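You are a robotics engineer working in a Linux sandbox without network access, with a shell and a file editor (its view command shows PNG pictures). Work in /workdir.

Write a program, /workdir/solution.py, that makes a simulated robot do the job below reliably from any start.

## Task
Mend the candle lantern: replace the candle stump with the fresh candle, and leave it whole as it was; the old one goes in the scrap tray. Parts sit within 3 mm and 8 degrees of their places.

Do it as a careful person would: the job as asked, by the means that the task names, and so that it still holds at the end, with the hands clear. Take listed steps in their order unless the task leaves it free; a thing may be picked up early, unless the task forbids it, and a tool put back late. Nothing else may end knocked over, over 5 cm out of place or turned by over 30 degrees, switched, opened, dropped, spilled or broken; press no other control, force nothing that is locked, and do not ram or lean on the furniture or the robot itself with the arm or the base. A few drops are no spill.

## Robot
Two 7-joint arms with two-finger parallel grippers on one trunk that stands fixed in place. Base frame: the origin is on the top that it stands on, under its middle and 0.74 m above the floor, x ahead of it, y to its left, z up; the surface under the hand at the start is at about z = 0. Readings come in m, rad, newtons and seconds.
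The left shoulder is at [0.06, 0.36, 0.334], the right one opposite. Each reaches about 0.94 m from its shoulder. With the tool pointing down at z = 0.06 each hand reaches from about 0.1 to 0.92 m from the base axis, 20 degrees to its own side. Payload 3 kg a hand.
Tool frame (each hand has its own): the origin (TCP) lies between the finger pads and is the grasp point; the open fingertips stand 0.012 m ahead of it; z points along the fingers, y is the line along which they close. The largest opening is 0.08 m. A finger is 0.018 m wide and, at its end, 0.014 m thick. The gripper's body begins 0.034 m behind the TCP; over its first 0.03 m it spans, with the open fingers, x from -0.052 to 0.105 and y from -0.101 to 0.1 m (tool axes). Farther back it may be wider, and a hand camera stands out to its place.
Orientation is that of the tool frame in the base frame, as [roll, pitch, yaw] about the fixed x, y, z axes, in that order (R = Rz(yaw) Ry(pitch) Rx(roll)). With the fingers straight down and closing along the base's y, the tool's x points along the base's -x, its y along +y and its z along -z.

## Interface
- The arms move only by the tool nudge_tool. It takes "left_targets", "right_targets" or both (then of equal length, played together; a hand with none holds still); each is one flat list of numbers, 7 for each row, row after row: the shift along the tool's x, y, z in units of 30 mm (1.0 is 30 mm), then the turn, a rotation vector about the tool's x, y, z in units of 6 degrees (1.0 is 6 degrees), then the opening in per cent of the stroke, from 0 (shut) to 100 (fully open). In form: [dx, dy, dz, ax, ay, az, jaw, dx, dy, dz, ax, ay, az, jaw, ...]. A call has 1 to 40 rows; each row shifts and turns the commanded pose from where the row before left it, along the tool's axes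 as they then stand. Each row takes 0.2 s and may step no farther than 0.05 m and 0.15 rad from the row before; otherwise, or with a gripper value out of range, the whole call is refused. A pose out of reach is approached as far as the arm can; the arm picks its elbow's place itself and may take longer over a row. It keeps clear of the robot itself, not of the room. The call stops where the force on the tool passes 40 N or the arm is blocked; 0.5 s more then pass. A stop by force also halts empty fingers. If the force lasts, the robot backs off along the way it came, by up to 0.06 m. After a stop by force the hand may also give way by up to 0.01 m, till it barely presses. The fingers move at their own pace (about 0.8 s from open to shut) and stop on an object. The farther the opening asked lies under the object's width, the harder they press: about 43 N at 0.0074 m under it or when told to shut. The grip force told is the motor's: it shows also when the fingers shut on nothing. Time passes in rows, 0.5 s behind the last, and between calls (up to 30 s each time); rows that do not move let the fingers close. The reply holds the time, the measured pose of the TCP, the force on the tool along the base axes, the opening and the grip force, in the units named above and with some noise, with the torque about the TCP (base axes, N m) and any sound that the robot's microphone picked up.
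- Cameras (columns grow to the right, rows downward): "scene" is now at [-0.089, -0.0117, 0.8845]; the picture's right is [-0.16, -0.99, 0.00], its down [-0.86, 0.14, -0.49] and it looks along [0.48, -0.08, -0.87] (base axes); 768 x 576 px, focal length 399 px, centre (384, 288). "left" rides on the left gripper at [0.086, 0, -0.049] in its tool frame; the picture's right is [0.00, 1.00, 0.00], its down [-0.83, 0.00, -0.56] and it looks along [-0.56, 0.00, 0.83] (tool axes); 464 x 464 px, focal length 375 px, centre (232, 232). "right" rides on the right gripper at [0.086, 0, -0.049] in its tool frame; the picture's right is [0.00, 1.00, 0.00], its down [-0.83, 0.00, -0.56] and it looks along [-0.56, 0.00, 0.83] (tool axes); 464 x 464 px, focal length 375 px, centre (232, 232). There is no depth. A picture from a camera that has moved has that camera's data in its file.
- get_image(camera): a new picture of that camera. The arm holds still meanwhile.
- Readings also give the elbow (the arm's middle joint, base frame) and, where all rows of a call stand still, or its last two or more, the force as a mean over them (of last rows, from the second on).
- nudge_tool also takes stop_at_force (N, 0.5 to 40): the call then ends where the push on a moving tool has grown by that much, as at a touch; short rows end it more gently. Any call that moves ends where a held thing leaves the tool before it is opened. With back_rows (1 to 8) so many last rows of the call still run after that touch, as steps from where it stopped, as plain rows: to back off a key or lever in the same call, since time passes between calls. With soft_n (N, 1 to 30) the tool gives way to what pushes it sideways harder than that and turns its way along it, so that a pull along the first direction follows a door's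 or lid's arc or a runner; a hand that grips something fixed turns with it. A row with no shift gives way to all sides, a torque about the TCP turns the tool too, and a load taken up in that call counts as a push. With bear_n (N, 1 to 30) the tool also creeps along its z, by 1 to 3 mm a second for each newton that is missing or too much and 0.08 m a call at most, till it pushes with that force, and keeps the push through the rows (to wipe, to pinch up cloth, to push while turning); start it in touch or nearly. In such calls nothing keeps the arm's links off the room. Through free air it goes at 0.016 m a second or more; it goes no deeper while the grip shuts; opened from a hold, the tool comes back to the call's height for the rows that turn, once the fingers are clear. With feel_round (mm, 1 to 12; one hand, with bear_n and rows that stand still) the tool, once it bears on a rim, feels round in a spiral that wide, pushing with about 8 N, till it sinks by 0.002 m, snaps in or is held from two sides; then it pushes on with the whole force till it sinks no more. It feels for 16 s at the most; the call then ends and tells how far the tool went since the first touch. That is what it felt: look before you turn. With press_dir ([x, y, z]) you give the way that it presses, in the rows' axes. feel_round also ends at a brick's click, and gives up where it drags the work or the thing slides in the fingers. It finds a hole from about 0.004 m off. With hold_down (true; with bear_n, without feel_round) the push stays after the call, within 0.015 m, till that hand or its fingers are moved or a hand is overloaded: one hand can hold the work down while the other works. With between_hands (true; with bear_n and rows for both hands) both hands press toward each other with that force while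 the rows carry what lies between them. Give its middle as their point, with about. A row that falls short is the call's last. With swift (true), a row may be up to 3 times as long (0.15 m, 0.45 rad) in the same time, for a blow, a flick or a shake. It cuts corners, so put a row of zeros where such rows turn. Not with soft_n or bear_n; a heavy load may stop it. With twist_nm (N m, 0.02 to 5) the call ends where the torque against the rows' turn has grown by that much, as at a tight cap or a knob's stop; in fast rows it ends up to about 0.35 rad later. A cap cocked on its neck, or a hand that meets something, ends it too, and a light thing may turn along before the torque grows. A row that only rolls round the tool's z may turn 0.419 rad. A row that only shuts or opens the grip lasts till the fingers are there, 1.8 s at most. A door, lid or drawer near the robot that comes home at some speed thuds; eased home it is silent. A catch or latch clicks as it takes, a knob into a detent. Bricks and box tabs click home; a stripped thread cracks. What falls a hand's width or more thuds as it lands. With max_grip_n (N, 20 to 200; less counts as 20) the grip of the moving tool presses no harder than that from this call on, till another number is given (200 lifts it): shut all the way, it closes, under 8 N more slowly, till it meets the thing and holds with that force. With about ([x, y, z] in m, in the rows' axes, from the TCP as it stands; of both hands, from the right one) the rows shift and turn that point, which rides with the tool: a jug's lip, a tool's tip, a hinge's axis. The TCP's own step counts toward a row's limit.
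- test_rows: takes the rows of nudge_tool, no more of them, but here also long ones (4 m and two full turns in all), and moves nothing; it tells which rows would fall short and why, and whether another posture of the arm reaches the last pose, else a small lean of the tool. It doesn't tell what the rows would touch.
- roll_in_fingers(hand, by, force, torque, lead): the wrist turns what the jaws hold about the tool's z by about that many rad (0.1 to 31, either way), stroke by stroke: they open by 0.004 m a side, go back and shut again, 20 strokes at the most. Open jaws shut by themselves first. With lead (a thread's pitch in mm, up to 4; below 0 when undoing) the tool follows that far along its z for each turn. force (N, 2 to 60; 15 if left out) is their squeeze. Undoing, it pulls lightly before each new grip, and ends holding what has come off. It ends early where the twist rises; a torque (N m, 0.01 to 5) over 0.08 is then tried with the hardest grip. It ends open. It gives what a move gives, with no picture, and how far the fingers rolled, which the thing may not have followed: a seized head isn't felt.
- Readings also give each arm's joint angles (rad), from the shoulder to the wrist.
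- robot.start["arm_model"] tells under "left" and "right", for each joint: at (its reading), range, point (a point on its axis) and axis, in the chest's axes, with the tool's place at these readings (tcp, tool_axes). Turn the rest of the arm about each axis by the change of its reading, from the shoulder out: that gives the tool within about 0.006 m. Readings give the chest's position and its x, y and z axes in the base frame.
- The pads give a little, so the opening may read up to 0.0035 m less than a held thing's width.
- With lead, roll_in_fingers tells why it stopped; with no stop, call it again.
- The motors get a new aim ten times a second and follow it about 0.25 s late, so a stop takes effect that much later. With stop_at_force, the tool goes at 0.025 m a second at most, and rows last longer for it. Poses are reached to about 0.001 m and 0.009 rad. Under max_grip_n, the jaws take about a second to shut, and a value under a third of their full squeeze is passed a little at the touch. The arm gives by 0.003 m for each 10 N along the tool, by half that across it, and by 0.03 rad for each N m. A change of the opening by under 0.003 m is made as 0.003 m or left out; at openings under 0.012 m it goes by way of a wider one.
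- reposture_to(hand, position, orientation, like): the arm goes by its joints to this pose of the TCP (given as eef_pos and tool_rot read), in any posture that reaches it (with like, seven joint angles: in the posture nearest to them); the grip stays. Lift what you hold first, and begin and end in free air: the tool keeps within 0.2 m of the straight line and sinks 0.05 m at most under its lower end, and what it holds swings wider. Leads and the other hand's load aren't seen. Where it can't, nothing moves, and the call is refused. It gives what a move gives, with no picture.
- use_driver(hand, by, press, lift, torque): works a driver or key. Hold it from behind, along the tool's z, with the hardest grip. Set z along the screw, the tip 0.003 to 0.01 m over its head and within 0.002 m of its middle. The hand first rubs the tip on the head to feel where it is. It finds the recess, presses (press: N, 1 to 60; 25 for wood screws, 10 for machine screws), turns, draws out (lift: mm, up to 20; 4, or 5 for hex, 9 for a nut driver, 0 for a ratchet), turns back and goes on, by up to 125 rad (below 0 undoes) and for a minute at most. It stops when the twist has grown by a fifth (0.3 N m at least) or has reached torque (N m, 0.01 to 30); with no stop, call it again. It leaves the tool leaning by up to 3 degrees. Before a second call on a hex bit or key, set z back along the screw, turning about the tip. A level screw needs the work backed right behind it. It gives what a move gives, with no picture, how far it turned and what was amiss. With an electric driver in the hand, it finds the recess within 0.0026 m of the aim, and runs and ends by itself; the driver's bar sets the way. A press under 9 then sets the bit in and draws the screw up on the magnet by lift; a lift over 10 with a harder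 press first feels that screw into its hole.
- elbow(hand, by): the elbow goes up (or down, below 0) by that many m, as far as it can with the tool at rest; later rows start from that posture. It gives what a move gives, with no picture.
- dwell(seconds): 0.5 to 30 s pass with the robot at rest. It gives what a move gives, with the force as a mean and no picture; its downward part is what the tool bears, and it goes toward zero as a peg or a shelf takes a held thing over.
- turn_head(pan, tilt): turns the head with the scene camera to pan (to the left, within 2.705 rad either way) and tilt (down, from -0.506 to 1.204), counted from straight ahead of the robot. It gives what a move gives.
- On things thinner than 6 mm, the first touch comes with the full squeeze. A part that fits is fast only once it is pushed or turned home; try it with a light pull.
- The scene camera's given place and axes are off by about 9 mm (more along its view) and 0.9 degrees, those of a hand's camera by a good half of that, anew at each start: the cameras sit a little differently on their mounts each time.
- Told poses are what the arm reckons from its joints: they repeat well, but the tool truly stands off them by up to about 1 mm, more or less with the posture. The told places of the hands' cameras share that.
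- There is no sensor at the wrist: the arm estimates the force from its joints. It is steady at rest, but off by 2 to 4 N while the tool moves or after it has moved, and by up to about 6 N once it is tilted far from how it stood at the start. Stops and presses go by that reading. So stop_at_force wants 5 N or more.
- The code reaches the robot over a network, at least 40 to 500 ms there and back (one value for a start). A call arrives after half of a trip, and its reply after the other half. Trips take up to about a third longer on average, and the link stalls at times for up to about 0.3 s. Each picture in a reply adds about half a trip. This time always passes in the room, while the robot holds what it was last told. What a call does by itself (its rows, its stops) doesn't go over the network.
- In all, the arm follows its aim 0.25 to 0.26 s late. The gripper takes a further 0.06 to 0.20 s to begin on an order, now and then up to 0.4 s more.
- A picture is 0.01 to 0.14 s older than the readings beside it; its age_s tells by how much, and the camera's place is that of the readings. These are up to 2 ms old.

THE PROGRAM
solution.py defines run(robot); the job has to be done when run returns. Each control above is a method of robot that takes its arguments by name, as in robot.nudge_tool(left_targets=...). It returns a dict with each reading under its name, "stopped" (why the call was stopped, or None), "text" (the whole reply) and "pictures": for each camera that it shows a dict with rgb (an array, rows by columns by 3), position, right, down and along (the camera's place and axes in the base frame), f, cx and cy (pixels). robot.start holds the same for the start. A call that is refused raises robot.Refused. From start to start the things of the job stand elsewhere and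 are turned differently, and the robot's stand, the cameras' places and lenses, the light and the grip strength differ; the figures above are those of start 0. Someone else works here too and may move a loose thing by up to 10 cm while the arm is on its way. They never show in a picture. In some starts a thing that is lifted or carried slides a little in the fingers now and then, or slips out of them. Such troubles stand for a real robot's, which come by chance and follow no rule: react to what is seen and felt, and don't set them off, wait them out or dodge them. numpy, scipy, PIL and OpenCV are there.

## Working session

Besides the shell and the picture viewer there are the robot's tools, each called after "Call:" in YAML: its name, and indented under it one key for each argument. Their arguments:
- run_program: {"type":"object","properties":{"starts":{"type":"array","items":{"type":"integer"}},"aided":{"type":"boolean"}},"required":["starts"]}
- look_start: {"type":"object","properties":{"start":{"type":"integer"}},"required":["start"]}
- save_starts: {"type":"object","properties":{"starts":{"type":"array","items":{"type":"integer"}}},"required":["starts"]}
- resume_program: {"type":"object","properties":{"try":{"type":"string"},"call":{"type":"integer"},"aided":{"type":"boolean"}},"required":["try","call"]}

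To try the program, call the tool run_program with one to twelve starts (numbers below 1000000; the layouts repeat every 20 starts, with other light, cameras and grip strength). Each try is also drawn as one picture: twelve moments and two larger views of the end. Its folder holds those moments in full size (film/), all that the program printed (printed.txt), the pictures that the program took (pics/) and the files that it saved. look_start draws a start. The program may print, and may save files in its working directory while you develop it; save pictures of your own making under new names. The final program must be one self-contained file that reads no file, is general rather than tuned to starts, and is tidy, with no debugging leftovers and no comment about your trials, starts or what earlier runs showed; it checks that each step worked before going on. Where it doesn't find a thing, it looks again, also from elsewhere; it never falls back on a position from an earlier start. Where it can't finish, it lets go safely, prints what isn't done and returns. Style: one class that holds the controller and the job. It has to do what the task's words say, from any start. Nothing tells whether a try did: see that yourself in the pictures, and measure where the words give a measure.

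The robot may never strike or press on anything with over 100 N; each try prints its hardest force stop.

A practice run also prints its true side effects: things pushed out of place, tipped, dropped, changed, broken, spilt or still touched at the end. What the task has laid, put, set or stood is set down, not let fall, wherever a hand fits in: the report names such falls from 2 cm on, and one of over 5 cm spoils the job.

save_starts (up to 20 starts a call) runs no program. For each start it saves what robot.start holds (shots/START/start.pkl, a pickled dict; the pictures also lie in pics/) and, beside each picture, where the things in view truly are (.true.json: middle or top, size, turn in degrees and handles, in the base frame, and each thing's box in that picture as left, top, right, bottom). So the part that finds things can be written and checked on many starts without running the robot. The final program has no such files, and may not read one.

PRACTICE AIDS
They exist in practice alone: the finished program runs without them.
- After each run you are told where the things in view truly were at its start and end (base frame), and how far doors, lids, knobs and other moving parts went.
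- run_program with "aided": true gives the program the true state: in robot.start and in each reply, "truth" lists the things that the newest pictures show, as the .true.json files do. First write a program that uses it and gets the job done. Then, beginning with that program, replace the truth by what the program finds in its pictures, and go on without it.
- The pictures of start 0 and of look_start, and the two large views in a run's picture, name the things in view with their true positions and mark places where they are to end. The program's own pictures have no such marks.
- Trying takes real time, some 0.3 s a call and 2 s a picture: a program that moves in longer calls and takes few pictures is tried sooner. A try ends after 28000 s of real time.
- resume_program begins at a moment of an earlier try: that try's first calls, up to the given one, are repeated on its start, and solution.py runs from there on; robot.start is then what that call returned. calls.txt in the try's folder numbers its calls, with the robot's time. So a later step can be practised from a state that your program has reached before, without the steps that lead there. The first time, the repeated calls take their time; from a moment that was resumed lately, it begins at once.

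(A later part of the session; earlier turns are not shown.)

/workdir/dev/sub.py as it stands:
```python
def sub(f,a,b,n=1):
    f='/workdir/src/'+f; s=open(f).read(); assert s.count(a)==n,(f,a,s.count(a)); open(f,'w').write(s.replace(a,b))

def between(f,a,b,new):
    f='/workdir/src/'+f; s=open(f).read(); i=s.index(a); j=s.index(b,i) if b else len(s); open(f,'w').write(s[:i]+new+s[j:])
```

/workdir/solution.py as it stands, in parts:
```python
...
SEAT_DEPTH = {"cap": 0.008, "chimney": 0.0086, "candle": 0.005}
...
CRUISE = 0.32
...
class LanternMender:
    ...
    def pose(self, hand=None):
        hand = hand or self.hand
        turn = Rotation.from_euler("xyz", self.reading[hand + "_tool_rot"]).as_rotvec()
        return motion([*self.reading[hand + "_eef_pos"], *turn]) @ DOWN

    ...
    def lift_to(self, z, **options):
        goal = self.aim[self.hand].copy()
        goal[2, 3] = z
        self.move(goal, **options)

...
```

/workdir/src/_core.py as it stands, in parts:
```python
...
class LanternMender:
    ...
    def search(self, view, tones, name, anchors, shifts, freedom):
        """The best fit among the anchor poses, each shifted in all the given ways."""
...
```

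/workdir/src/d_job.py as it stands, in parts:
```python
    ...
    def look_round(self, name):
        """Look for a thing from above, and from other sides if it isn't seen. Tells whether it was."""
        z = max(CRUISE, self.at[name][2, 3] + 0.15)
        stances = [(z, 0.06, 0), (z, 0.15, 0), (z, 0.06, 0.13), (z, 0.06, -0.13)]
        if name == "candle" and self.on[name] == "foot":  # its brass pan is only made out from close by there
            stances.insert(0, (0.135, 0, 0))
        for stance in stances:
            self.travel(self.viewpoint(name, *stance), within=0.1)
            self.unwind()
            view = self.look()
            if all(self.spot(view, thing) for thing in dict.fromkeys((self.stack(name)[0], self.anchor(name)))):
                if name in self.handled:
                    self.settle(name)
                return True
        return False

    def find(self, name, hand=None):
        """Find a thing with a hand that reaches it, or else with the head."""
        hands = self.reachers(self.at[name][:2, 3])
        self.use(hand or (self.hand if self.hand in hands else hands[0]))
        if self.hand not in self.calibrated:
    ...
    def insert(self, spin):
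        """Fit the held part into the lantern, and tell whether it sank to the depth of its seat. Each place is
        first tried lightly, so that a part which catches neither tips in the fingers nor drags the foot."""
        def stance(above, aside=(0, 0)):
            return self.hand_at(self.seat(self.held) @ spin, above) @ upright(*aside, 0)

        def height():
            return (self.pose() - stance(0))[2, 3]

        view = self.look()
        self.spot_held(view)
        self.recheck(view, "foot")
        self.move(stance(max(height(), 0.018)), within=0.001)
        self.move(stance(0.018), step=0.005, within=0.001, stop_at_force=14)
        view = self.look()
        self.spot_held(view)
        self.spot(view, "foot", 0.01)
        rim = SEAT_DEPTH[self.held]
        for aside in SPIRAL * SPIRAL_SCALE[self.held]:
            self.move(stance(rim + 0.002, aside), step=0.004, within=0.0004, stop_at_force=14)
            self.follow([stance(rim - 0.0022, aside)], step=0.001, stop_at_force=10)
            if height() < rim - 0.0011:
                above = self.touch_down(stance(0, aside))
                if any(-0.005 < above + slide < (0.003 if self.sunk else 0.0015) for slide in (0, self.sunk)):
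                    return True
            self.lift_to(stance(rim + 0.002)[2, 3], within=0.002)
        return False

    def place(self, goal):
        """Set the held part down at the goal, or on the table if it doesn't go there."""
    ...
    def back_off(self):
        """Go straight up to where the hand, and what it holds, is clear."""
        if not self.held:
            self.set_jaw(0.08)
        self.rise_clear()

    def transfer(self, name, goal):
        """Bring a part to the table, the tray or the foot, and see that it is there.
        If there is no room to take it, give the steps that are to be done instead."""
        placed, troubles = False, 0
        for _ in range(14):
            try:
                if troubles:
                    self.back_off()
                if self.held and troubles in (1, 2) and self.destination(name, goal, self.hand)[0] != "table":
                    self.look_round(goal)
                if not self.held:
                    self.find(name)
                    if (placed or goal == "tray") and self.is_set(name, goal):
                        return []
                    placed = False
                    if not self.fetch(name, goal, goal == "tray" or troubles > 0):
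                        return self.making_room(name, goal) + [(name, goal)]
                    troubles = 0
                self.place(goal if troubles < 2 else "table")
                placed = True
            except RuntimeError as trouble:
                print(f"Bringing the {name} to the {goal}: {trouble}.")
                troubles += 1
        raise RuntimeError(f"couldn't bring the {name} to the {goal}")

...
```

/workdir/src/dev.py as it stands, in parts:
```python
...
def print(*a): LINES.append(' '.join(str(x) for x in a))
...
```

```bash
cd /workdir && cat src/c_motion.py; cat src/dev.py; cat mk.sh; ls runs | tail -5; ls runs/028* | head -20
```

```text
    # ---------------------------------------------------------------- the arms

    def call(self, control, **arguments):
        try:
            reply = getattr(self.robot, control)(**arguments)
        except self.robot.Refused as refusal:
            raise RuntimeError(f"{control} was refused: {refusal}") from refusal
        if "left_eef_pos" in reply:
            self.reading = reply
        if self.held:
            self.at[self.held] = self.pose() @ self.grasp
        return reply

    def pose(self, hand=None):
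        hand = hand or self.hand
        turn = Rotation.from_euler("xyz", self.reading[hand + "_tool_rot"]).as_rotvec()
        return motion([*self.reading[hand + "_eef_pos"], *turn]) @ DOWN

    def gap(self):
        return self.reading[self.hand + "_finger_gap"]

    def set_jaw(self, opening):
        self.jaw = 100 * min(opening / 0.08, 1.0)
        self.call("nudge_tool", **{self.hand + "_targets": [0.0] * 6 + [self.jaw]})

    def follow(self, goals, step=0.03, **guard):
        """Go through the poses in straight lines, gently up and down. Tells whether the move was stopped."""
        path, rows = [self.aim[self.hand]], []
        for goal in goals:
            start, whole = path[-1], between(path[-1], goal)
            climb = abs(goal - start)[2, 3] / (0.009 if self.held else 0.016)
            count = int(max(np.linalg.norm(whole[:3]) / step, np.linalg.norm(whole[3:]) / 0.12, climb)) + 1
            path.extend(start @ motion(np.outer(np.arange(1, count + 1) / count, whole)))
        for behind, ahead in zip(path, path[1:]):
            row = between(behind @ DOWN, ahead @ DOWN)
            rows.append([*row[:3] / 0.03, *row[3:] / np.radians(6), self.jaw])
        for first in range(0, len(rows), 40):
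            targets = {self.hand + "_targets": np.ravel(rows[first:first + 40]).tolist()}
            stopped = self.call("nudge_tool", **targets, **guard)["stopped"]
            end = path[min(first + 40, len(rows))]
            miss = between(end, self.pose())
            if stopped or np.linalg.norm(miss[:3]) > 0.02:
                break
        lost_track = stopped or np.linalg.norm(miss[:3]) > 0.004
        self.aim[self.hand] = self.pose() if lost_track else end @ motion(miss / 2)
        if self.held and stopped:
            self.call("dwell", seconds=0.5)
        if self.held and self.gap() < GRIP_WIDTH[self.held] - 0.008:
            name, self.held = self.held, None
            self.settle(name)
            raise RuntimeError(f"the {name} slipped out of the fingers")
        return bool(stopped)

    def move(self, *goals, within=0.004, **options):
        """Go through the poses and settle on the last one, or raise."""
        for _ in range(4):
            if self.follow(goals, **options):
                raise RuntimeError(f"the {self.hand} hand was stopped on its way")
            goals = goals[-1:]
            miss = np.linalg.norm(between(goals[0], self.pose()) * [1, 1, 1, 0.1, 0.1, 0.1])
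            if miss < within or miss > 0.03:
                break
        if miss > max(within, 0.005):
            self.blocked.append((self.hand, goals[0]))
            raise RuntimeError(f"the {self.hand} hand fell {miss:.3f} m short")

    def lift_to(self, z, **options):
        goal = self.aim[self.hand].copy()
        goal[2, 3] = z
        self.move(goal, **options)

    @staticmethod
    def polar(hand, x, y, yaw):
        """Distance and bearing from the shoulder, and the last joint's angle for that yaw."""
        dx, dy = x - SHOULDER[hand][0], y - SHOULDER[hand][1]
        bearing = np.arctan2(dy, dx)
        return np.hypot(dx, dy), bearing, wrap(SIDE[hand] * (yaw - bearing) - np.mean(TWIST)) + np.mean(TWIST)

    def slack(self, hand, xy):
        """How far these places lie inside the hand's reach, and away from the other arm and the mast."""
        own, other, mast = (np.linalg.norm(xy - side * SHOULDER[hand], axis=-1) for side in ((1, 1), (1, -1), 0))
        return np.min([own - REACH[0], REACH[1] - own, other - 0.18, mast - 0.12], 0)

    def reachers(self, xy):
        slack = {hand: self.slack(hand, xy) for hand in SIDE}
        return [hand for hand in SIDE if slack[hand] >= min(0, max(slack.values()))]

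    def obstacles(self):
        robot = [("mast", upright(0, 0, 0, np.pi / 2))] + [("arm base", upright(*xy, 0)) for xy in SHOULDER.values()]
        return [(name, apply(pose, self.clouds[name])) for name, pose in [*self.at.items(), *robot]]

    def overhang(self, hand, stances, leave_out=()):
        """For rows of x, y, yaw: how far each obstacle point lies beside each part of the hand and its load,
        and at which height of the TCP it is level with that part's underside."""
        clouds = [cloud for name, cloud in self.obstacles() if name not in (self.held, *leave_out)]
        points = np.vstack([np.empty((0, 3)), *clouds])
        x, y, yaw = np.asarray(stances).T[..., None]
        dx, dy = points[:, 0] - x, points[:, 1] - y
        ahead, aside = dx * np.cos(yaw) + dy * np.sin(yaw), np.abs(dy * np.cos(yaw) - dx * np.sin(yaw))
        parts = [(np.hypot(np.maximum(back - ahead, ahead - front).clip(0), (aside - half).clip(0)), underside)
                 for back, front, half, underside in HAND_BOXES]
        bearing = self.polar(hand, x, y, yaw)[1]
        parts.append((np.hypot(dx + 0.088 * np.cos(bearing), dy + 0.088 * np.sin(bearing)) - 0.07, 0.14))
        if self.held:
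            load = apply(self.grasp, self.clouds[self.held])
            parts.append((np.hypot(dx, dy) - np.hypot(*load[:, :2].T).max(), self.grasp[2, 3]))
        return (np.hstack([beside.clip(0) for beside, _ in parts]),
                np.hstack([points[:, 2] - underside for _, underside in parts]))

    def headroom(self, stances):
        """For rows of x, y, yaw: the lowest height of the TCP at which the hand and its load clear everything."""
        beside, level = self.overhang(self.hand, stances, ("mast", "arm base"))
        floor = -self.grasp[2, 3] if self.held else 0.013
        return np.where(beside < 0.025, level, floor).max(1, initial=floor) + CLEARANCE.get(self.held, 0.035)

    def clear_height(self):
        pose = self.pose()
        return self.headroom([(*pose[:2, 3], yaw_of(pose))])[0]

    def ease(self, hand, xy, z, yaws, leave_out=()):
        """Rate yaws of the hand at a place, by the room that it has there and by the wrist's twist."""
        beside, level = self.overhang(hand, [(*xy, yaw) for yaw in yaws], leave_out)
        room = np.hypot(beside, (z - level).clip(0)).min(1)
        twist = self.polar(hand, *xy, yaws)[2]
        ease = np.minimum(room, 0.03 + 0.2 * room.clip(0, 0.08)) - 0.002 * np.abs(twist - np.mean(TWIST))
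        for blocked_hand, pose in self.blocked:
            if blocked_hand == hand and np.linalg.norm(pose[:2, 3] - xy) < 0.04:
                ease[np.abs(wrap(yaws - yaw_of(pose))) < 0.6] *= 0.3
        return np.where((twist > TWIST[0]) & (twist < TWIST[1]), ease, -1)

    def travel(self, goal, within=0.004):
        """Go round the shoulder to a pose, or to as low over it as is safe. A load is carried low."""
        self.make_way(OTHER[self.hand], goal[:2, 3])
        if self.pose()[2, 3] > HIGHEST + 0.05:
            self.lift_to(HIGHEST, within=0.05)
        here = self.aim[self.hand]
        ends = [self.polar(self.hand, *pose[:2, 3], yaw_of(pose)) for pose in (here, goal)]
        chord = (goal - here)[:2, 3]
        share = np.linspace(0, 1, int(max(np.hypot(*chord) / 0.025, abs(ends[1][2] - ends[0][2]) / 0.11)) + 2)
        distance, bearing, twist = (np.array(ends[0]) + np.outer(share, np.subtract(ends[1], ends[0]))).T
        arc = SHOULDER[self.hand] + distance[:, None] * np.c_[np.cos(bearing), np.sin(bearing)]
        routes = []
        for bulge in (0, 0.15, -0.15, 0.3, -0.3, 0.5, -0.5) if self.held else (0,):
            route = np.c_[arc + bulge * np.outer(np.sin(np.pi * share), chord[::-1] * [1, -1]),
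                          bearing + SIDE[self.hand] * twist]
            if not bulge or self.slack(self.hand, route[:, :2]).min() >= min(0, self.slack(self.hand, arc).min()):
                heights = self.headroom(route)
                routes.append((heights.mean() + 0.05 * abs(bulge), heights, route))
        _, heights, route = min(routes, key=lambda option: option[0])
        heights = maximum_filter1d(heights, 3)
        if self.held:
            heights = heights.clip(min(here[2, 3], goal[2, 3]))
            heights[-1] = max(heights[-1], goal[2, 3])
            heights = np.minimum(np.maximum.accumulate(heights), np.maximum.accumulate(heights[::-1])[::-1])
        else:
            heights = np.maximum(heights.max(), np.linspace(here[2, 3], goal[2, 3], len(share)))
        if heights[0] > here[2, 3] + 0.01:
            self.lift_to(heights[0], within=within)
        self.move(*(upright(x, y, z, yaw) for (x, y, yaw), z in zip(route, heights)), within=within)
        lowest = max(goal[2, 3], self.clear_height())
        if lowest < heights[-1] - 0.002:
            self.lift_to(lowest, within=within)

    def rise_clear(self):
        """Go straight up till the hand, and what it holds, is clear."""
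        z = min(self.clear_height(), CRUISE)
        if z > self.pose()[2, 3]:
            self.lift_to(z, step=0.015, within=0.01)

    def reposture(self, hand, facing, bend):
        """Keep an empty hand where it is, but turn its shoulder to face that way. A refusal does no harm."""
        pose = self.pose(hand)
        _, bearing, twist = self.polar(hand, *pose[:2, 3], yaw_of(pose))
        like = [-SIDE[hand] * facing, 0, SIDE[hand] * (facing - bearing), bend, 0, 3.2 - bend, twist]
        try:
            self.call("reposture_to", hand=hand, position=pose[:3, 3].tolist(), like=np.array(like).tolist(),
                      orientation=Rotation.from_matrix((pose @ DOWN)[:3, :3]).as_euler("xyz").tolist())
        except RuntimeError:
            return
        self.aim[hand] = self.pose(hand)

    def unwind(self):
        """Bring a drifted elbow back into the arm's plane, if the hand is empty and high up."""
        joints, pose = self.reading[self.hand + "_joint angles"], self.pose()
        if abs(joints[2]) > 0.7 and not self.held and pose[2, 3] > CRUISE - 0.01:
            self.reposture(self.hand, self.polar(self.hand, *pose[:2, 3], 0)[1], joints[3])

    def make_way(self, idle, xy):
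        """Turn the idle arm's shoulder so that its narrow side faces a place nearby."""
        distance, bearing, _ = self.polar(idle, *xy, 0)
        joints = self.reading[idle + "_joint angles"]
        if distance < 0.32 and abs(wrap(bearing + SIDE[idle] * joints[0], np.pi)) > 0.35:
            self.reposture(idle, bearing, joints[3])

    def stow(self, hand):
        """Raise an empty hand up and out to its side."""
        rest = upright(0.23, SIDE[hand] * 0.73, 0.74, SIDE[hand] * 1.1)
        if np.linalg.norm((self.pose(hand) - rest)[:3, 3]) > 0.05:
            working, self.hand = self.hand, hand
            self.travel(upright(*rest[:2, 3], HIGHEST, yaw_of(rest)), within=0.05)
            self.move(rest, within=0.05)
            self.hand = working

    def use(self, hand):
        """Make this the working hand, with the other one stowed."""
        self.stow(OTHER[hand])
        self.hand = hand
        self.unwind()

import pickle, time, traceback
np.set_printoptions(precision=1, suppress=True, linewidth=200)
NM = {'foot': 'lantern foot', 'candle': 'fresh candle', 'tray': 'scrap tray', 'leaflet': 'leaflet', 'cap': 'smoke cap', 'chimney': 'glass chimney', 'stump': 'candle stump'}
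HH = {'foot': .0125, 'candle': .032, 'leaflet': .133, 'cap': .026, 'chimney': .0875, 'stump': .029, 'tray': .004}
TRUTH = False
LINES = []
def print(*a): LINES.append(' '.join(str(x) for x in a))
class Dev(LanternMender):
    def __init__(s, robot):
        s.log = []; s.last = {}; s.truth = {}; s.n = 0; s.t0 = time.time()
        super().__init__(robot)
    def call(s, control, **a):
        r = super().call(control, **a); s.n += 1
        if r.get('stopped') and 'as much as was asked' not in r['stopped']: print(f'   [{s.n}] t={s.reading["time"]} STOP', r['stopped'][:90], 'z', s.pose()[2, 3].round(4), 'gap', s.gap())
        for k in r:
            if control != 'get_image' and ('leant' in k or 'reach' in k or 'heard' in k or 'sound' in k or 'micro' in k): print(f'   [{s.n}] NOTE', k, r[k])
        for t in r.get('truth') or []:
            for k, n in NM.items():
                if t['name'] == n and 'centre' in t:
                    c = np.array(t['centre']); held = k == s.held
                    if held: c = apply(np.linalg.inv(s.pose()), c); t = dict(t, tilt=round(abs(t['tilt'] - np.degrees(np.arccos(min(1, s.pose()[2, 2]))))))
                    now = (held, c, t['yaw'] - np.degrees(yaw_of(s.pose())) * held, t['tilt'])
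                    old = s.last.get(k)
                    if old and old[0] == held and (np.linalg.norm(old[1] - c) > 0.0022 or abs(wrap(now[2] - old[2], 360)) > 2.5 or abs(old[3] - now[3]) > 2):
                        print(f'   [{s.n}] !!! TRUE', 'SLIDE' if held else 'MOVE', k, old[1] * 1000, '->', c * 1000, 'yaw', round(wrap(now[2] - old[2], 360)), 'tilt', old[3], now[3], 'hand', s.pose()[:3, 3] * 1000, 'gap', s.gap())
                    s.last[k] = now
        if control == 'get_image':
            s.truth = {k: t for t in r.get('truth') or [] for k, n in NM.items() if t['name'] == n}
            cam = a['camera']; p = {k: v for k, v in r['pictures'][cam].items() if k != 'rgb'}
            import sys
            f = sys._getframe(); st = []
            while f: st.append(f.f_code.co_name); f = f.f_back
            s.log.append(dict(n=s.n, cam=cam, pic=p, truth=s.truth, at=dict(s.at), on=dict(s.on), held=s.held, grasp=s.grasp.copy(), mount=dict(s.mount), hand=s.hand,
                              reading={k: v for k, v in s.reading.items() if k not in ('pictures', 'truth', 'arm_model')}, where=[w for w in st[2:7] if w not in ('transfer', 'mend', 'run')][:2]))
        return r
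    def err(s, name):
        t = s.truth.get(name)
        if not t: return ''
        c = apply(s.at[name], np.array([0, 0, HH[name]]))
        tilt = np.degrees(np.arccos(min(1, s.at[name][2, 2])))
        return f"err {(c - t.get('centre', t.get('top'))) * 1000} yaw {np.degrees(wrap(yaw_of(s.at[name]) - np.radians(t['yaw']), np.pi / 2)):.1f} tilt {tilt:.1f}/{t.get('tilt')}"
    def fit(s, *a):
        r = super().fit(*a); s.shares = getattr(s, 'shares', []) + [round(float(r[1]), 2)]; return r
    def edges(s, *a):
        r = super().edges(*a)
        if a[-1] == 1: s.shares = s.shares + [len(r[0][1])]
        return r
    def spot(s, view, name, *a):
        s.shares = []; ok = super().spot(view, name, *a)
        print(f'   [{s.n}] {s.log[-1]["where"]} spot {name} {ok} {s.shares}', s.err(name), f'z={s.pose()[2,3]:.3f}'); return ok
    def spot_held(s, view):
        s.shares = []; g = s.grasp; r = super().spot_held(view)
        print(f'   [{s.n}] held {s.held} {s.shares} d={(s.grasp - g)[:3, 3] * 1000}', s.err(s.held), 'gap', s.gap()); return r
    def adjust_mount(s, names, sg):
        ok = super().adjust_mount(names, sg)
        print('   mount', len(ok), len(sg), s.hand, between(np.eye(4), s.mount[s.hand]) * 1000, s.err(names)); return ok
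    def survey(s):
        super().survey(); print('   survey', {n: (s.at[n][:2, 3] * 1000, s.err(n)) for n in ('foot', 'candle', 'tray', 'leaflet') if n in s.at}, len(s.bare))
    def transfer(s, name, goal):
        print(f'== {name} -> {goal} call {s.n} t={s.reading["time"]} real {time.time() - s.t0:.0f}'); return super().transfer(name, goal)
    def pick(s, name, turn):
        super().pick(name, turn); print(f'   [{s.n}] picked', 'SLID' * bool(abs(s.grasp[2, 3] + GRIP_HEIGHT[name]) > 0.003), name, s.hand, 'gap', s.gap(), s.grasp[:3, 3] * 1000, 'q', np.array(s.reading[s.hand + '_joint angles']))
    def follow(s, goals, step=0.03, **g):
        r = super().follow(goals, step, **g)
        if g.get('stop_at_force') == 10:
            T = s.truth; rel = ''
            print(f'   [{s.n}] probe {s.held}', between(goals[-1], s.pose())[:3] * 1000, 'FREE' if (s.pose() - goals[-1])[2, 3] < 0.0011 else 'CAUGHT')
        return r
    def insert(s, spin):
        try: return super().insert(spin)
        except RuntimeError: print('   insert raised'); raise
    def touch_down(s, goal):
        r = super().touch_down(goal); print(f'   [{s.n}] touch', round(r * 1000, 1), s.held, s.err(s.held), 'at', goal[:3, 3] * 1000, 'xy off', (s.pose() - goal)[:2, 3] * 1000); return r
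def run(robot):
    d = Dev(robot)
    try: d.mend()
    except BaseException: print(traceback.format_exc())
    finally:
        print('END calls', d.n, 'pics', len(d.log), 't', d.reading['time'], 'real', round(time.time() - d.t0))
        open('dev.txt', 'w').write('\n'.join(LINES) + '\n')
        pickle.dump(d.log, open('log.pkl', 'wb'))
#!/bin/sh
cd /workdir
cat src/a_head.py src/b_vision.py src/c_motion.py src/d_job.py > src/_core.py
if [ "$1" = final ]; then cat src/_core.py src/e_run.py > solution.py; else cat src/_core.py src/dev.py > solution.py; fi
python3 -c "import ast;ast.parse(open('solution.py').read())"; wc -l solution.py
028_start2019
028_start2020
028_start2023
028_start2027
028_start2030
runs/028_start2012:
calls.txt
film
film.png
pics
printed.txt
solution.py

runs/028_start2013:
calls.txt
film
film.png
pics
printed.txt
solution.py

runs/028_start2014:
calls.txt
film
film.png
```

```bash
cd /workdir && python3 - <<'E'
import glob,re
for f in sorted(glob.glob('runs/0[12]*_start*/dev.txt')):
    run=f.split('/')[1]
    if int(run[:3])<18: continue
    seq=[];name=None
    for l in open(f):
        m=re.search(r'probe (\w+) .* (FREE|CAUGHT)',l)
        if m:
            name=m.group(1); seq.append('c' if m.group(2)=='CAUGHT' else 'F'); continue
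        m=re.search(r'touch (-?[\d.]+) (\w+)',l)
        if m and seq and seq[-1]=='F':
            seq[-1]=m.group(1); continue
        if seq and ('STOP' not in l) and ('TRUE' not in l) and 'NOTE' not in l:
            if len([s for s in seq if s!='c'])>1 or "doesn't sink" in l or len(seq)>5: print(run,name,' '.join(seq),'| GAVE UP' if "doesn't sink" in l else '')
            seq=[]
E
cat runs/028_start2014/printed.txt runs/028_start2015/printed.txt runs/028_start2020/printed.txt
```

```text
022_start131 candle c c c c c c c c c c c | GAVE UP
022_start133 candle 2.2 c c c c c c 2.6 c c c | GAVE UP
023_start139 candle c c c c c -0.1 
023_start140 candle c c c c c c c c c -0.0 
024_start157 candle c c c c c c c c c c c c c | GAVE UP
024_start158 candle 3.1 2.9 
027_start1000 candle c c c c c c c c c c c c c c c c c c c c c 0.3 
027_start1007 chimney c c c c c 0.2 
The candle doesn't sink into its seat; taking a new grip.
The lantern is whole again with the fresh candle; the stump is in the scrap tray.
Bringing the candle to the foot: the views of the foot don't agree.
Bringing the cap to the foot: the cap slipped out of the fingers.
Bringing the cap to the foot: the cap slipped out of the fingers.
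The cap doesn't sink into its seat; taking a new grip.
The lantern is whole again with the fresh candle; the stump is in the scrap tray.
The cap doesn't sink into its seat; taking a new grip.
The lantern is whole again with the fresh candle; the stump is in the scrap tray.
```

```bash
cd /workdir && head -c 1500 runs/028_start2020/calls.txt; echo; wc -l runs/028_start20*/calls.txt; grep -n "stop_at_force" runs/028_start2020/calls.txt | tail -100 | cut -c1-220 | head -40
```

```text
1 5.8 s nudge_tool
2 9.5 s nudge_tool
3 12.6 s reposture_to
4 17.9 s nudge_tool
5 21.7 s nudge_tool
6 24.8 s reposture_to
7 26.0 s turn_head
8 26.1 s get_image
9 42.5 s reposture_to
10 46.3 s nudge_tool
11 54.9 s nudge_tool
12 56.2 s nudge_tool
13 56.3 s get_image
14 58.4 s nudge_tool
15 58.5 s get_image
16 62.5 s nudge_tool
17 62.5 s get_image
18 66.7 s nudge_tool
19 66.8 s get_image
20 68.5 s nudge_tool
21 68.6 s get_image
22 72.7 s nudge_tool
23 72.8 s get_image
24 76.8 s nudge_tool
25 76.8 s get_image
26 80.7 s nudge_tool
27 81.5 s nudge_tool
28 81.5 s get_image
29 82.5 s nudge_tool
30 84.2 s nudge_tool
31 84.2 s get_image
32 85.1 s nudge_tool
33 86.6 s nudge_tool
34 87.8 s nudge_tool
35 88.8 s nudge_tool
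36 88.8 s get_image
37 90.8 s reposture_to
38 96.4 s nudge_tool
39 97.7 s nudge_tool
40 97.8 s get_image
41 102.3 s nudge_tool
42 103.3 s dwell
43 104.3 s nudge_tool
44 105.2 s nudge_tool
45 106.6 s nudge_tool
46 108.2 s nudge_tool
47 110.9 s nudge_tool
48 111.0 s get_image
49 115.0 s nudge_tool
50 115.0 s get_image
51 117.2 s nudge_tool
52 117.9 s nudge_tool
53 118.0 s get_image
54 119.0 s nudge_tool
55 121.2 s nudge_tool
56 121.3 s get_image
57 122.3 s nudge_tool
58 124.0 s nudge_tool
59 125.3 s nudge_tool
60 127.8 s nudge_tool
61 127.8 s get_image
62 132.4 s nudge_tool
63 132.4 s get_image
64 138.4 s nudge_tool
65 139.5 s dwell
66 140.6 s nudge_tool
67 141.8 s nudge_tool
68 143.1 s nudge_tool
69 145.1 s nudge_tool
70 145.2 s get_image
71 148.2 s nudge_tool
72 148.2 s 
  215 runs/028_start2012/calls.txt
  229 runs/028_start2013/calls.txt
  466 runs/028_start2014/calls.txt
  613 runs/028_start2015/calls.txt
  249 runs/028_start2016/calls.txt
  206 runs/028_start2017/calls.txt
  260 runs/028_start2018/calls.txt
  253 runs/028_start2019/calls.txt
  490 runs/028_start2020/calls.txt
  294 runs/028_start2023/calls.txt
  245 runs/028_start2027/calls.txt
  223 runs/028_start2030/calls.txt
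 3743 total
```

```bash
cd /workdir && for s in 2014 2015 2020; do echo $s; awk '{printf "%s", ($4=="nudge_tool"?".":($4=="dwell"?"D":($4=="get_image"?"I":"r")))}' runs/028_start$s/calls.txt | fold -w 200; echo; done; cat dev/evn.sh
```

```text
2014
..r..rIr...I.I.I.I.I.I.I..I..I.....I.I.D....rI.I..I..I....I..I.D....I.Ir.I.I..I..I....I..I.D....I.I..I...I.......I.I...I...........D......D............D............D......D.......D.D.......D.D.......D
.......D.D.......D.D.......D......D.......D.D.......D.......D......D......D.......D.D.......D......D.......D......D.......D.D...I.D....I..I..I....I.I..I.....D..................D.............D....I..I.
.I..I.......I.I...I......D....I.I..I..I......I.I...I......D....I..
2015
...r..rrIr...rI.I.I.Ir.I.I.I..I..I.......Ir..I.D.....I.Ir..I...I.......I.I.D....I.Ir.I.Ir..I..I....Ir..I.D....rI...r...I.I.I.I.I...rrI.r..I.I.I..I..I..Ir...rI.I.Ir..I....I.......I..I...I......D....I..
I..I..I....I.I....I......D....I..rr...rIr...I..I...D....I.I.I...I..I.......I.D....I.I.I...I..I.......I.I..I......D.D.......D.D.......D.D.......D.D.......D.D.......D.D.......D.D.......D.D.......D.D....
...D.D.......D.D.......D.D.......D.D.......D.D.......D.D.....D.D.......D.D.......D.D.......D.D.......D.D.......D.D.......D.D.......D.D.......D.D.......D.D.......D.D....I.D.....I...I..I....I.I...I.....
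.....D....I..
2020
..r..rrIr...I.I.I.I.I.I.I..I..I....Ir..I.D.....I.I..I..I....I.I.D....I.Ir.I.I..I...I....I..I.D.D.....I.I..I..I.....I.I..I.....D......D.........D......D.......D....I..rI..I..I....I.I...I......D....Ir.I
r...I..I....I..I..I....D.D.......D.D.......D.D.......D.D.......D.D.......D.D.......D.D.......D.D......D.D.......D.D.......D.D.......D.D.......D.D.............D.D.............D.D......D.......D.D......
D.............D.D.................D.D.........I.D.....I...I..I....I..I.....I......D....I..
#!/bin/sh
# notable events of regular runs
for d in /workdir/runs/$1_start*; do echo "## ${d##*start} caught: $(grep CAUGHT $d/dev.txt | awk '{printf "%s ", substr($3,1,3)}') $(grep END $d/dev.txt | cut -d' ' -f2,3,6,7)"; grep -E "TRUE|Bringing|Stopped|STOP|Error|withdraw|Not done|NOTE|doesn't|False" $d/dev.txt | sed 's/hand \[.*//; s/q \[.*//; s/Bringing the //; s/!!! TRUE //; s/hand out of reach, approached as far as the arm can//; s/the commanded pose.* z / z /; s/  */ /g' | grep -v "slipped out" | awk '{k=$0; gsub(/[0-9.]+/,"",k); if (c[k]++<1) print}' | cut -c1-${2:-140} | head -${3:-10}; done
```

```bash
cd /workdir && cp -r src src_bak5 && python3 - <<'E'
import sys; sys.path.insert(0,'dev')
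from sub import sub
sub('src/d_job.py','''        rim = SEAT_DEPTH[self.held]
''','''        rim, shallow = SEAT_DEPTH[self.held], 0
''')
sub('src/d_job.py','''                    return True
            self.lift_to(stance(rim + 0.002)[2, 3], within=0.002)
        return False
''','''                    return True
                shallow += 1
            self.lift_to(stance(rim + 0.002)[2, 3], within=0.002)
            if shallow > 2:  # it goes in but stops short, so the grip isn't what it is taken to be
                break
        return False
''')
sub('src/d_job.py','''        try:
            self.back_off()
            if self.held:
                self.place("table")
            self.lift_to(max(self.pose()[2, 3], CRUISE + 0.08))
        except RuntimeError as trouble:
            print(f"While withdrawing: {trouble}")
''','''        for _ in range(3):
            try:
                self.back_off()
                if self.held:
                    self.place("table")
                self.lift_to(max(self.pose()[2, 3], CRUISE + 0.08))
                return
            except RuntimeError as trouble:
                print(f"While withdrawing: {trouble}.")
''')
E
./mk.sh final && diff solution.py final_v2.py; awk 'length>120' solution.py
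```

```text
1034 solution.pyTraceback (most recent call last):
  File "<stdin>", line 3, in <module>
  File "/workdir/dev/sub.py", line 2, in sub
    f='/workdir/src/'+f; s=open(f).read(); assert s.count(a)==n,(f,a,s.count(a)); open(f,'w').write(s.replace(a,b))
                           ~~~~^^^
FileNotFoundError: [Errno 2] No such file or directory: '/workdir/src/src/d_job.py'
```

```bash
cd /workdir && python3 - <<'E'
import sys; sys.path.insert(0,'dev')
from sub import sub
sub('d_job.py','''        rim = SEAT_DEPTH[self.held]
''','''        rim, shallow = SEAT_DEPTH[self.held], 0
''')
sub('d_job.py','''                    return True
            self.lift_to(stance(rim + 0.002)[2, 3], within=0.002)
        return False
''','''                    return True
                shallow += 1
            self.lift_to(stance(rim + 0.002)[2, 3], within=0.002)
            if shallow > 2:  # it goes in but stops short, so the grip isn't what it is taken to be
                break
        return False
''')
sub('d_job.py','''        try:
            self.back_off()
            if self.held:
                self.place("table")
            self.lift_to(max(self.pose()[2, 3], CRUISE + 0.08))
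        except RuntimeError as trouble:
            print(f"While withdrawing: {trouble}")
''','''        for _ in range(3):
            try:
                self.back_off()
                if self.held:
                    self.place("table")
                self.lift_to(max(self.pose()[2, 3], CRUISE + 0.08))
                return
            except RuntimeError as trouble:
                print(f"While withdrawing: {trouble}.")
''')
E
./mk.sh final && diff solution.py final_v2.py; awk 'length>120' solution.py
```

```text
1039 solution.py
925c925
<         rim, shallow = SEAT_DEPTH[self.held], 0
---
>         rim = SEAT_DEPTH[self.held]
933d932
<                 shallow += 1
935,936d933
<             if shallow > 2:  # it goes in but stops short, so the grip isn't what it is taken to be
<                 break
1027,1035c1024,1030
<         for _ in range(3):
<             try:
<                 self.back_off()
<                 if self.held:
<                     self.place("table")
<                 self.lift_to(max(self.pose()[2, 3], CRUISE + 0.08))
<                 return
<             except RuntimeError as trouble:
<                 print(f"While withdrawing: {trouble}.")
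---
>         try:
>             self.back_off()
>             if self.held:
>                 self.place("table")
>             self.lift_to(max(self.pose()[2, 3], CRUISE + 0.08))
>         except RuntimeError as trouble:
>             print(f"While withdrawing: {trouble}")
```

Call:
run_program:
  starts: [3001,3002,3004,3005,3006,3008,3009,3011,3014,3015,3020,3027]
  aided: false

```text
start 3001: the program ran to its end; ended at 469 s after 253 calls; force stops 0; side effects: none; picture: runs/029_start3001/film.png
truly, at the start (base frame, m): lantern foot middle [0.349, -0.02, 0.013], turned -151.0 degrees; fresh candle middle [0.194, 0.221, 0.032], turned -85.0 degrees; glass chimney middle [0.349, -0.02, 0.104], turned -151.0 degrees; smoke cap middle [0.349, -0.02, 0.209], turned -151.0 degrees; candle stump middle [0.349, -0.02, 0.045], turned -151.0 degrees; scrap tray top [0.26, -0.31, 0.004], turned -90.0 degrees; leaflet middle [0.583, -0.129, 0.133], turned -84.0 degrees
truly, at the end (base frame, m): lantern foot middle [0.349, -0.02, 0.013], turned -151.0 degrees; fresh candle middle [0.349, -0.02, 0.048], turned -152.0 degrees; glass chimney middle [0.348, -0.02, 0.104], turned -153.0 degrees; smoke cap middle [0.349, -0.021, 0.209], turned -152.0 degrees; candle stump middle [0.261, -0.275, 0.033], turned 134.0 degrees; scrap tray top [0.26, -0.31, 0.004], turned -90.0 degrees; leaflet middle [0.583, -0.129, 0.133], turned -84.0 degrees
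The lantern is whole again with the fresh candle; the stump is in the scrap tray.

start 3002: the program ran to its end; ended at 357 s after 220 calls; force stops 0; side effects: none; picture: runs/029_start3002/film.png
truly, at the start (base frame, m): lantern foot middle [0.394, 0.107, 0.013], turned -97.0 degrees; fresh candle middle [0.22, 0.229, 0.032], turned 24.0 degrees; glass chimney middle [0.394, 0.107, 0.104], turned -97.0 degrees; smoke cap middle [0.394, 0.107, 0.209], turned -97.0 degrees; candle stump middle [0.394, 0.107, 0.045], turned -97.0 degrees; scrap tray top [0.31, -0.21, 0.004], turned -90.0 degrees; leaflet middle [0.615, 0.141, 0.133], turned -89.0 degrees
truly, at the end (base frame, m): lantern foot middle [0.394, 0.107, 0.013], turned -97.0 degrees; fresh candle middle [0.394, 0.106, 0.048], turned -97.0 degrees; glass chimney middle [0.395, 0.108, 0.104], turned -97.0 degrees; smoke cap middle [0.395, 0.107, 0.209], turned -97.0 degrees; candle stump middle [0.31, -0.176, 0.033], turned -134.0 degrees; scrap tray top [0.31, -0.21, 0.004], turned -90.0 degrees; leaflet middle [0.615, 0.141, 0.133], turned -89.0 degrees
The lantern is whole again with the fresh candle; the stump is in the scrap tray.

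start 3004: the program ran to its end; ended at 332 s after 201 calls; force stops 0; side effects: none; picture: runs/029_start3004/film.png
truly, at the start (base frame, m): lantern foot middle [0.37, -0.111, 0.013], turned -42.0 degrees; fresh candle middle [0.337, 0.09, 0.032], turned 134.0 degrees; glass chimney middle [0.37, -0.111, 0.104], turned -42.0 degrees; smoke cap middle [0.37, -0.111, 0.209], turned -42.0 degrees; candle stump middle [0.37, -0.111, 0.045], turned -42.0 degrees; scrap tray top [0.31, -0.41, 0.004], turned -90.0 degrees; leaflet middle [0.617, 0.0, 0.133], turned -100.0 degrees
truly, at the end (base frame, m): lantern foot middle [0.37, -0.111, 0.013], turned -42.0 degrees; fresh candle middle [0.37, -0.111, 0.048], turned -133.0 degrees; glass chimney middle [0.372, -0.109, 0.104], turned -42.0 degrees; smoke cap middle [0.371, -0.109, 0.209], turned -42.0 degrees; candle stump middle [0.312, -0.373, 0.033], turned -136.0 degrees; scrap tray top [0.31, -0.41, 0.004], turned -90.0 degrees; leaflet middle [0.617, 0.0, 0.133], turned -100.0 degrees
The lantern is whole again with the fresh candle; the stump is in the scrap tray.

start 3005: the program ran to its end; ended at 434 s after 221 calls; force stops 0; side effects: none; picture: runs/029_start3005/film.png
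truly, at the start (base frame, m): lantern foot middle [0.288, 0.037, 0.013], turned -98.0 degrees; fresh candle middle [0.268, 0.263, 0.032], turned -138.0 degrees; glass chimney middle [0.288, 0.037, 0.104], turned -98.0 degrees; smoke cap middle [0.288, 0.037, 0.209], turned -98.0 degrees; candle stump middle [0.288, 0.037, 0.045], turned -98.0 degrees; scrap tray top [0.26, -0.26, 0.004], turned -90.0 degrees; leaflet middle [0.575, -0.046, 0.133], turned -93.0 degrees
truly, at the end (base frame, m): lantern foot middle [0.288, 0.037, 0.013], turned -98.0 degrees; fresh candle middle [0.288, 0.036, 0.048], turned 172.0 degrees; glass chimney middle [0.288, 0.037, 0.104], turned -98.0 degrees; smoke cap middle [0.288, 0.037, 0.209], turned -98.0 degrees; candle stump middle [0.262, -0.26, 0.033], turned -164.0 degrees; scrap tray top [0.26, -0.26, 0.004], turned -90.0 degrees; leaflet middle [0.575, -0.046, 0.133], turned -93.0 degrees
The lantern is whole again with the fresh candle; the stump is in the scrap tray.

start 3006: the program ran to its end; ended at 525 s after 284 calls; force stops 0; side effects: none; picture: runs/029_start3006/film.png
truly, at the start (base frame, m): lantern foot middle [0.277, 0.003, 0.013], turned -50.0 degrees; fresh candle middle [0.253, 0.222, 0.032], turned 171.0 degrees; glass chimney middle [0.277, 0.003, 0.104], turned -50.0 degrees; smoke cap middle [0.277, 0.003, 0.209], turned -50.0 degrees; candle stump middle [0.277, 0.003, 0.045], turned -50.0 degrees; scrap tray top [0.26, -0.26, 0.004], turned -90.0 degrees; leaflet middle [0.544, 0.077, 0.133], turned -100.0 degrees
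truly, at the end (base frame, m): lantern foot middle [0.278, 0.003, 0.013], turned -50.0 degrees; fresh candle middle [0.278, 0.003, 0.048], turned 40.0 degrees; glass chimney middle [0.277, 0.004, 0.104], turned -49.0 degrees; smoke cap middle [0.278, 0.003, 0.209], turned -51.0 degrees; candle stump middle [0.261, -0.259, 0.033], turned -166.0 degrees; scrap tray top [0.26, -0.26, 0.004], turned -90.0 degrees; leaflet middle [0.544, 0.077, 0.133], turned -100.0 degrees
Bringing the chimney to the foot: the chimney has moved by 0.051 m.
The lantern is whole again with the fresh candle; the stump is in the scrap tray.

start 3008: the program ran to its end; ended at 358 s after 204 calls; force stops 0; side effects: none; picture: runs/029_start3008/film.png
truly, at the start (base frame, m): lantern foot middle [0.362, 0.271, 0.013], turned -97.0 degrees; fresh candle middle [0.248, 0.109, 0.032], turned 177.0 degrees; glass chimney middle [0.362, 0.271, 0.104], turned -97.0 degrees; smoke cap middle [0.362, 0.271, 0.209], turned -97.0 degrees; candle stump middle [0.362, 0.271, 0.045], turned -97.0 degrees; scrap tray top [0.31, -0.21, 0.004], turned -90.0 degrees; leaflet middle [0.596, 0.158, 0.133], turned -96.0 degrees
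truly, at the end (base frame, m): lantern foot middle [0.362, 0.271, 0.013], turned -97.0 degrees; fresh candle middle [0.362, 0.271, 0.048], turned 173.0 degrees; glass chimney middle [0.363, 0.27, 0.104], turned -97.0 degrees; smoke cap middle [0.363, 0.271, 0.209], turned -97.0 degrees; candle stump middle [0.311, -0.175, 0.033], turned 135.0 degrees; scrap tray top [0.31, -0.21, 0.004], turned -90.0 degrees; leaflet middle [0.596, 0.158, 0.133], turned -96.0 degrees
The lantern is whole again with the fresh candle; the stump is in the scrap tray.

start 3009: the program ran to its end; ended at 335 s after 208 calls; force stops 0; side effects: none; picture: runs/029_start3009/film.png
truly, at the start (base frame, m): lantern foot middle [0.355, 0.017, 0.013], turned -13.0 degrees; fresh candle middle [0.367, 0.185, 0.032], turned 137.0 degrees; glass chimney middle [0.355, 0.017, 0.104], turned -13.0 degrees; smoke cap middle [0.355, 0.017, 0.209], turned -13.0 degrees; candle stump middle [0.355, 0.017, 0.045], turned -13.0 degrees; scrap tray top [0.31, -0.31, 0.004], turned -90.0 degrees; leaflet middle [0.579, -0.059, 0.133], turned -81.0 degrees; scrap tray middle [0.31, -0.31, 0.013], turned -90.0 degrees
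truly, at the end (base frame, m): lantern foot middle [0.355, 0.017, 0.013], turned -13.0 degrees; fresh candle middle [0.355, 0.017, 0.048], turned 167.0 degrees; glass chimney middle [0.356, 0.018, 0.104], turned -13.0 degrees; smoke cap middle [0.356, 0.018, 0.209], turned -14.0 degrees; candle stump middle [0.311, -0.309, 0.033], turned -77.0 degrees; scrap tray top [0.31, -0.31, 0.004], turned -90.0 degrees; leaflet middle [0.579, -0.059, 0.133], turned -81.0 degrees
The lantern is whole again with the fresh candle; the stump is in the scrap tray.

start 3011: the program ran to its end; ended at 586 s after 336 calls; force stops 0; side effects: none; picture: runs/029_start3011/film.png
truly, at the start (base frame, m): lantern foot middle [0.429, 0.055, 0.013], turned -19.0 degrees; fresh candle middle [0.299, 0.194, 0.032], turned 138.0 degrees; glass chimney middle [0.429, 0.055, 0.104], turned -19.0 degrees; smoke cap middle [0.429, 0.055, 0.209], turned -19.0 degrees; candle stump middle [0.429, 0.055, 0.045], turned -19.0 degrees; scrap tray top [0.31, -0.31, 0.004], turned -90.0 degrees; leaflet middle [0.625, -0.063, 0.133], turned -91.0 degrees
truly, at the end (base frame, m): lantern foot middle [0.429, 0.055, 0.013], turned -19.0 degrees; fresh candle middle [0.428, 0.054, 0.048], turned -19.0 degrees; glass chimney middle [0.43, 0.055, 0.104], turned -19.0 degrees; smoke cap middle [0.43, 0.055, 0.209], turned -19.0 degrees; candle stump middle [0.313, -0.31, 0.033], turned -164.0 degrees; scrap tray top [0.31, -0.31, 0.004], turned -90.0 degrees; leaflet middle [0.625, -0.063, 0.133], turned -91.0 degrees
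Bringing the cap to the foot: the cap has moved by 0.073 m.
The lantern is whole again with the fresh candle; the stump is in the scrap tray.

start 3014: the program ran to its end; ended at 366 s after 204 calls; force stops 0; side effects: none; picture: runs/029_start3014/film.png
truly, at the start (base frame, m): lantern foot middle [0.164, -0.001, 0.013], turned -84.0 degrees; fresh candle middle [0.364, 0.265, 0.032], turned -97.0 degrees; glass chimney middle [0.164, -0.001, 0.104], turned -84.0 degrees; smoke cap middle [0.164, -0.001, 0.209], turned -84.0 degrees; candle stump middle [0.164, -0.001, 0.045], turned -84.0 degrees; scrap tray top [0.31, -0.31, 0.004], turned -90.0 degrees; leaflet middle [0.572, 0.017, 0.133], turned -108.0 degrees
truly, at the end (base frame, m): lantern foot middle [0.164, 0.0, 0.013], turned -84.0 degrees; fresh candle middle [0.164, 0.0, 0.048], turned -174.0 degrees; glass chimney middle [0.163, 0.0, 0.104], turned -84.0 degrees; smoke cap middle [0.164, 0.0, 0.209], turned -84.0 degrees; candle stump middle [0.312, -0.309, 0.033], turned -75.0 degrees; scrap tray top [0.31, -0.31, 0.004], turned -90.0 degrees
The lantern is whole again with the fresh candle; the stump is in the scrap tray.

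start 3015: the program ran to its end; ended at 437 s after 234 calls; force stops 0; side effects: none; picture: runs/029_start3015/film.png
truly, at the start (base frame, m): lantern foot middle [0.31, -0.167, 0.013], turned -25.0 degrees; fresh candle middle [0.109, 0.17, 0.032], turned 75.0 degrees; glass chimney middle [0.31, -0.167, 0.104], turned -25.0 degrees; smoke cap middle [0.31, -0.167, 0.209], turned -25.0 degrees; candle stump middle [0.31, -0.167, 0.045], turned -25.0 degrees; leaflet middle [0.565, -0.234, 0.133], turned -83.0 degrees
truly, at the end (base frame, m): lantern foot middle [0.31, -0.167, 0.013], turned -25.0 degrees; fresh candle middle [0.309, -0.168, 0.048], turned 64.0 degrees; glass chimney middle [0.309, -0.167, 0.104], turned -26.0 degrees; smoke cap middle [0.31, -0.167, 0.209], turned -27.0 degrees; candle stump middle [0.26, -0.374, 0.033], turned -45.0 degrees; scrap tray top [0.26, -0.41, 0.004], turned -90.0 degrees; leaflet middle [0.565, -0.234, 0.133], turned -83.0 degrees
The lantern is whole again with the fresh candle; the stump is in the scrap tray.

start 3020: the program ran to its end; ended at 506 s after 296 calls; force stops 0; side effects: none; picture: runs/029_start3020/film.png
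truly, at the start (base frame, m): lantern foot middle [0.251, 0.001, 0.013], turned -43.0 degrees; fresh candle middle [0.362, 0.24, 0.032], turned 156.0 degrees; glass chimney middle [0.251, 0.001, 0.104], turned -43.0 degrees; smoke cap middle [0.251, 0.001, 0.209], turned -43.0 degrees; candle stump middle [0.251, 0.001, 0.045], turned -43.0 degrees; scrap tray top [0.31, -0.36, 0.004], turned -90.0 degrees; leaflet middle [0.604, 0.012, 0.133], turned -72.0 degrees
truly, at the end (base frame, m): lantern foot middle [0.251, 0.001, 0.013], turned -43.0 degrees; fresh candle middle [0.252, 0.001, 0.048], turned 137.0 degrees; glass chimney middle [0.252, 0.001, 0.104], turned -49.0 degrees; smoke cap middle [0.252, 0.001, 0.209], turned -33.0 degrees; candle stump middle [0.312, -0.335, 0.033], turned -59.0 degrees; scrap tray top [0.31, -0.36, 0.004], turned -90.0 degrees
Bringing the chimney to the table: the chimney slipped out of the fingers.
Bringing the stump to the tray: the stump slipped out of the fingers.
Bringing the candle to the foot: the candle slipped out of the fingers.
Bringing the cap to the foot: the cap slipped out of the fingers.
The lantern is whole again with the fresh candle; the stump is in the scrap tray.

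start 3027: the program ran to its end; ended at 402 s after 235 calls; force stops 0; side effects: none; picture: runs/029_start3027/film.png
truly, at the start (base frame, m): lantern foot middle [0.322, -0.012, 0.013], turned -102.0 degrees; fresh candle middle [0.345, 0.255, 0.032], turned -117.0 degrees; glass chimney middle [0.322, -0.012, 0.104], turned -102.0 degrees; smoke cap middle [0.322, -0.012, 0.209], turned -102.0 degrees; candle stump middle [0.322, -0.012, 0.045], turned -102.0 degrees; scrap tray top [0.31, -0.31, 0.004], turned -90.0 degrees; leaflet middle [0.564, 0.026, 0.133], turned -89.0 degrees; scrap tray middle [0.31, -0.31, 0.013], turned -90.0 degrees
truly, at the end (base frame, m): lantern foot middle [0.322, -0.012, 0.013], turned -102.0 degrees; fresh candle middle [0.322, -0.012, 0.048], turned 168.0 degrees; glass chimney middle [0.323, -0.011, 0.104], turned -102.0 degrees; smoke cap middle [0.324, -0.011, 0.209], turned -102.0 degrees; candle stump middle [0.309, -0.309, 0.033], turned -165.0 degrees; scrap tray top [0.31, -0.31, 0.004], turned -90.0 degrees; leaflet middle [0.564, 0.026, 0.133], turned -89.0 degrees
The lantern is whole again with the fresh candle; the stump is in the scrap tray.
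```

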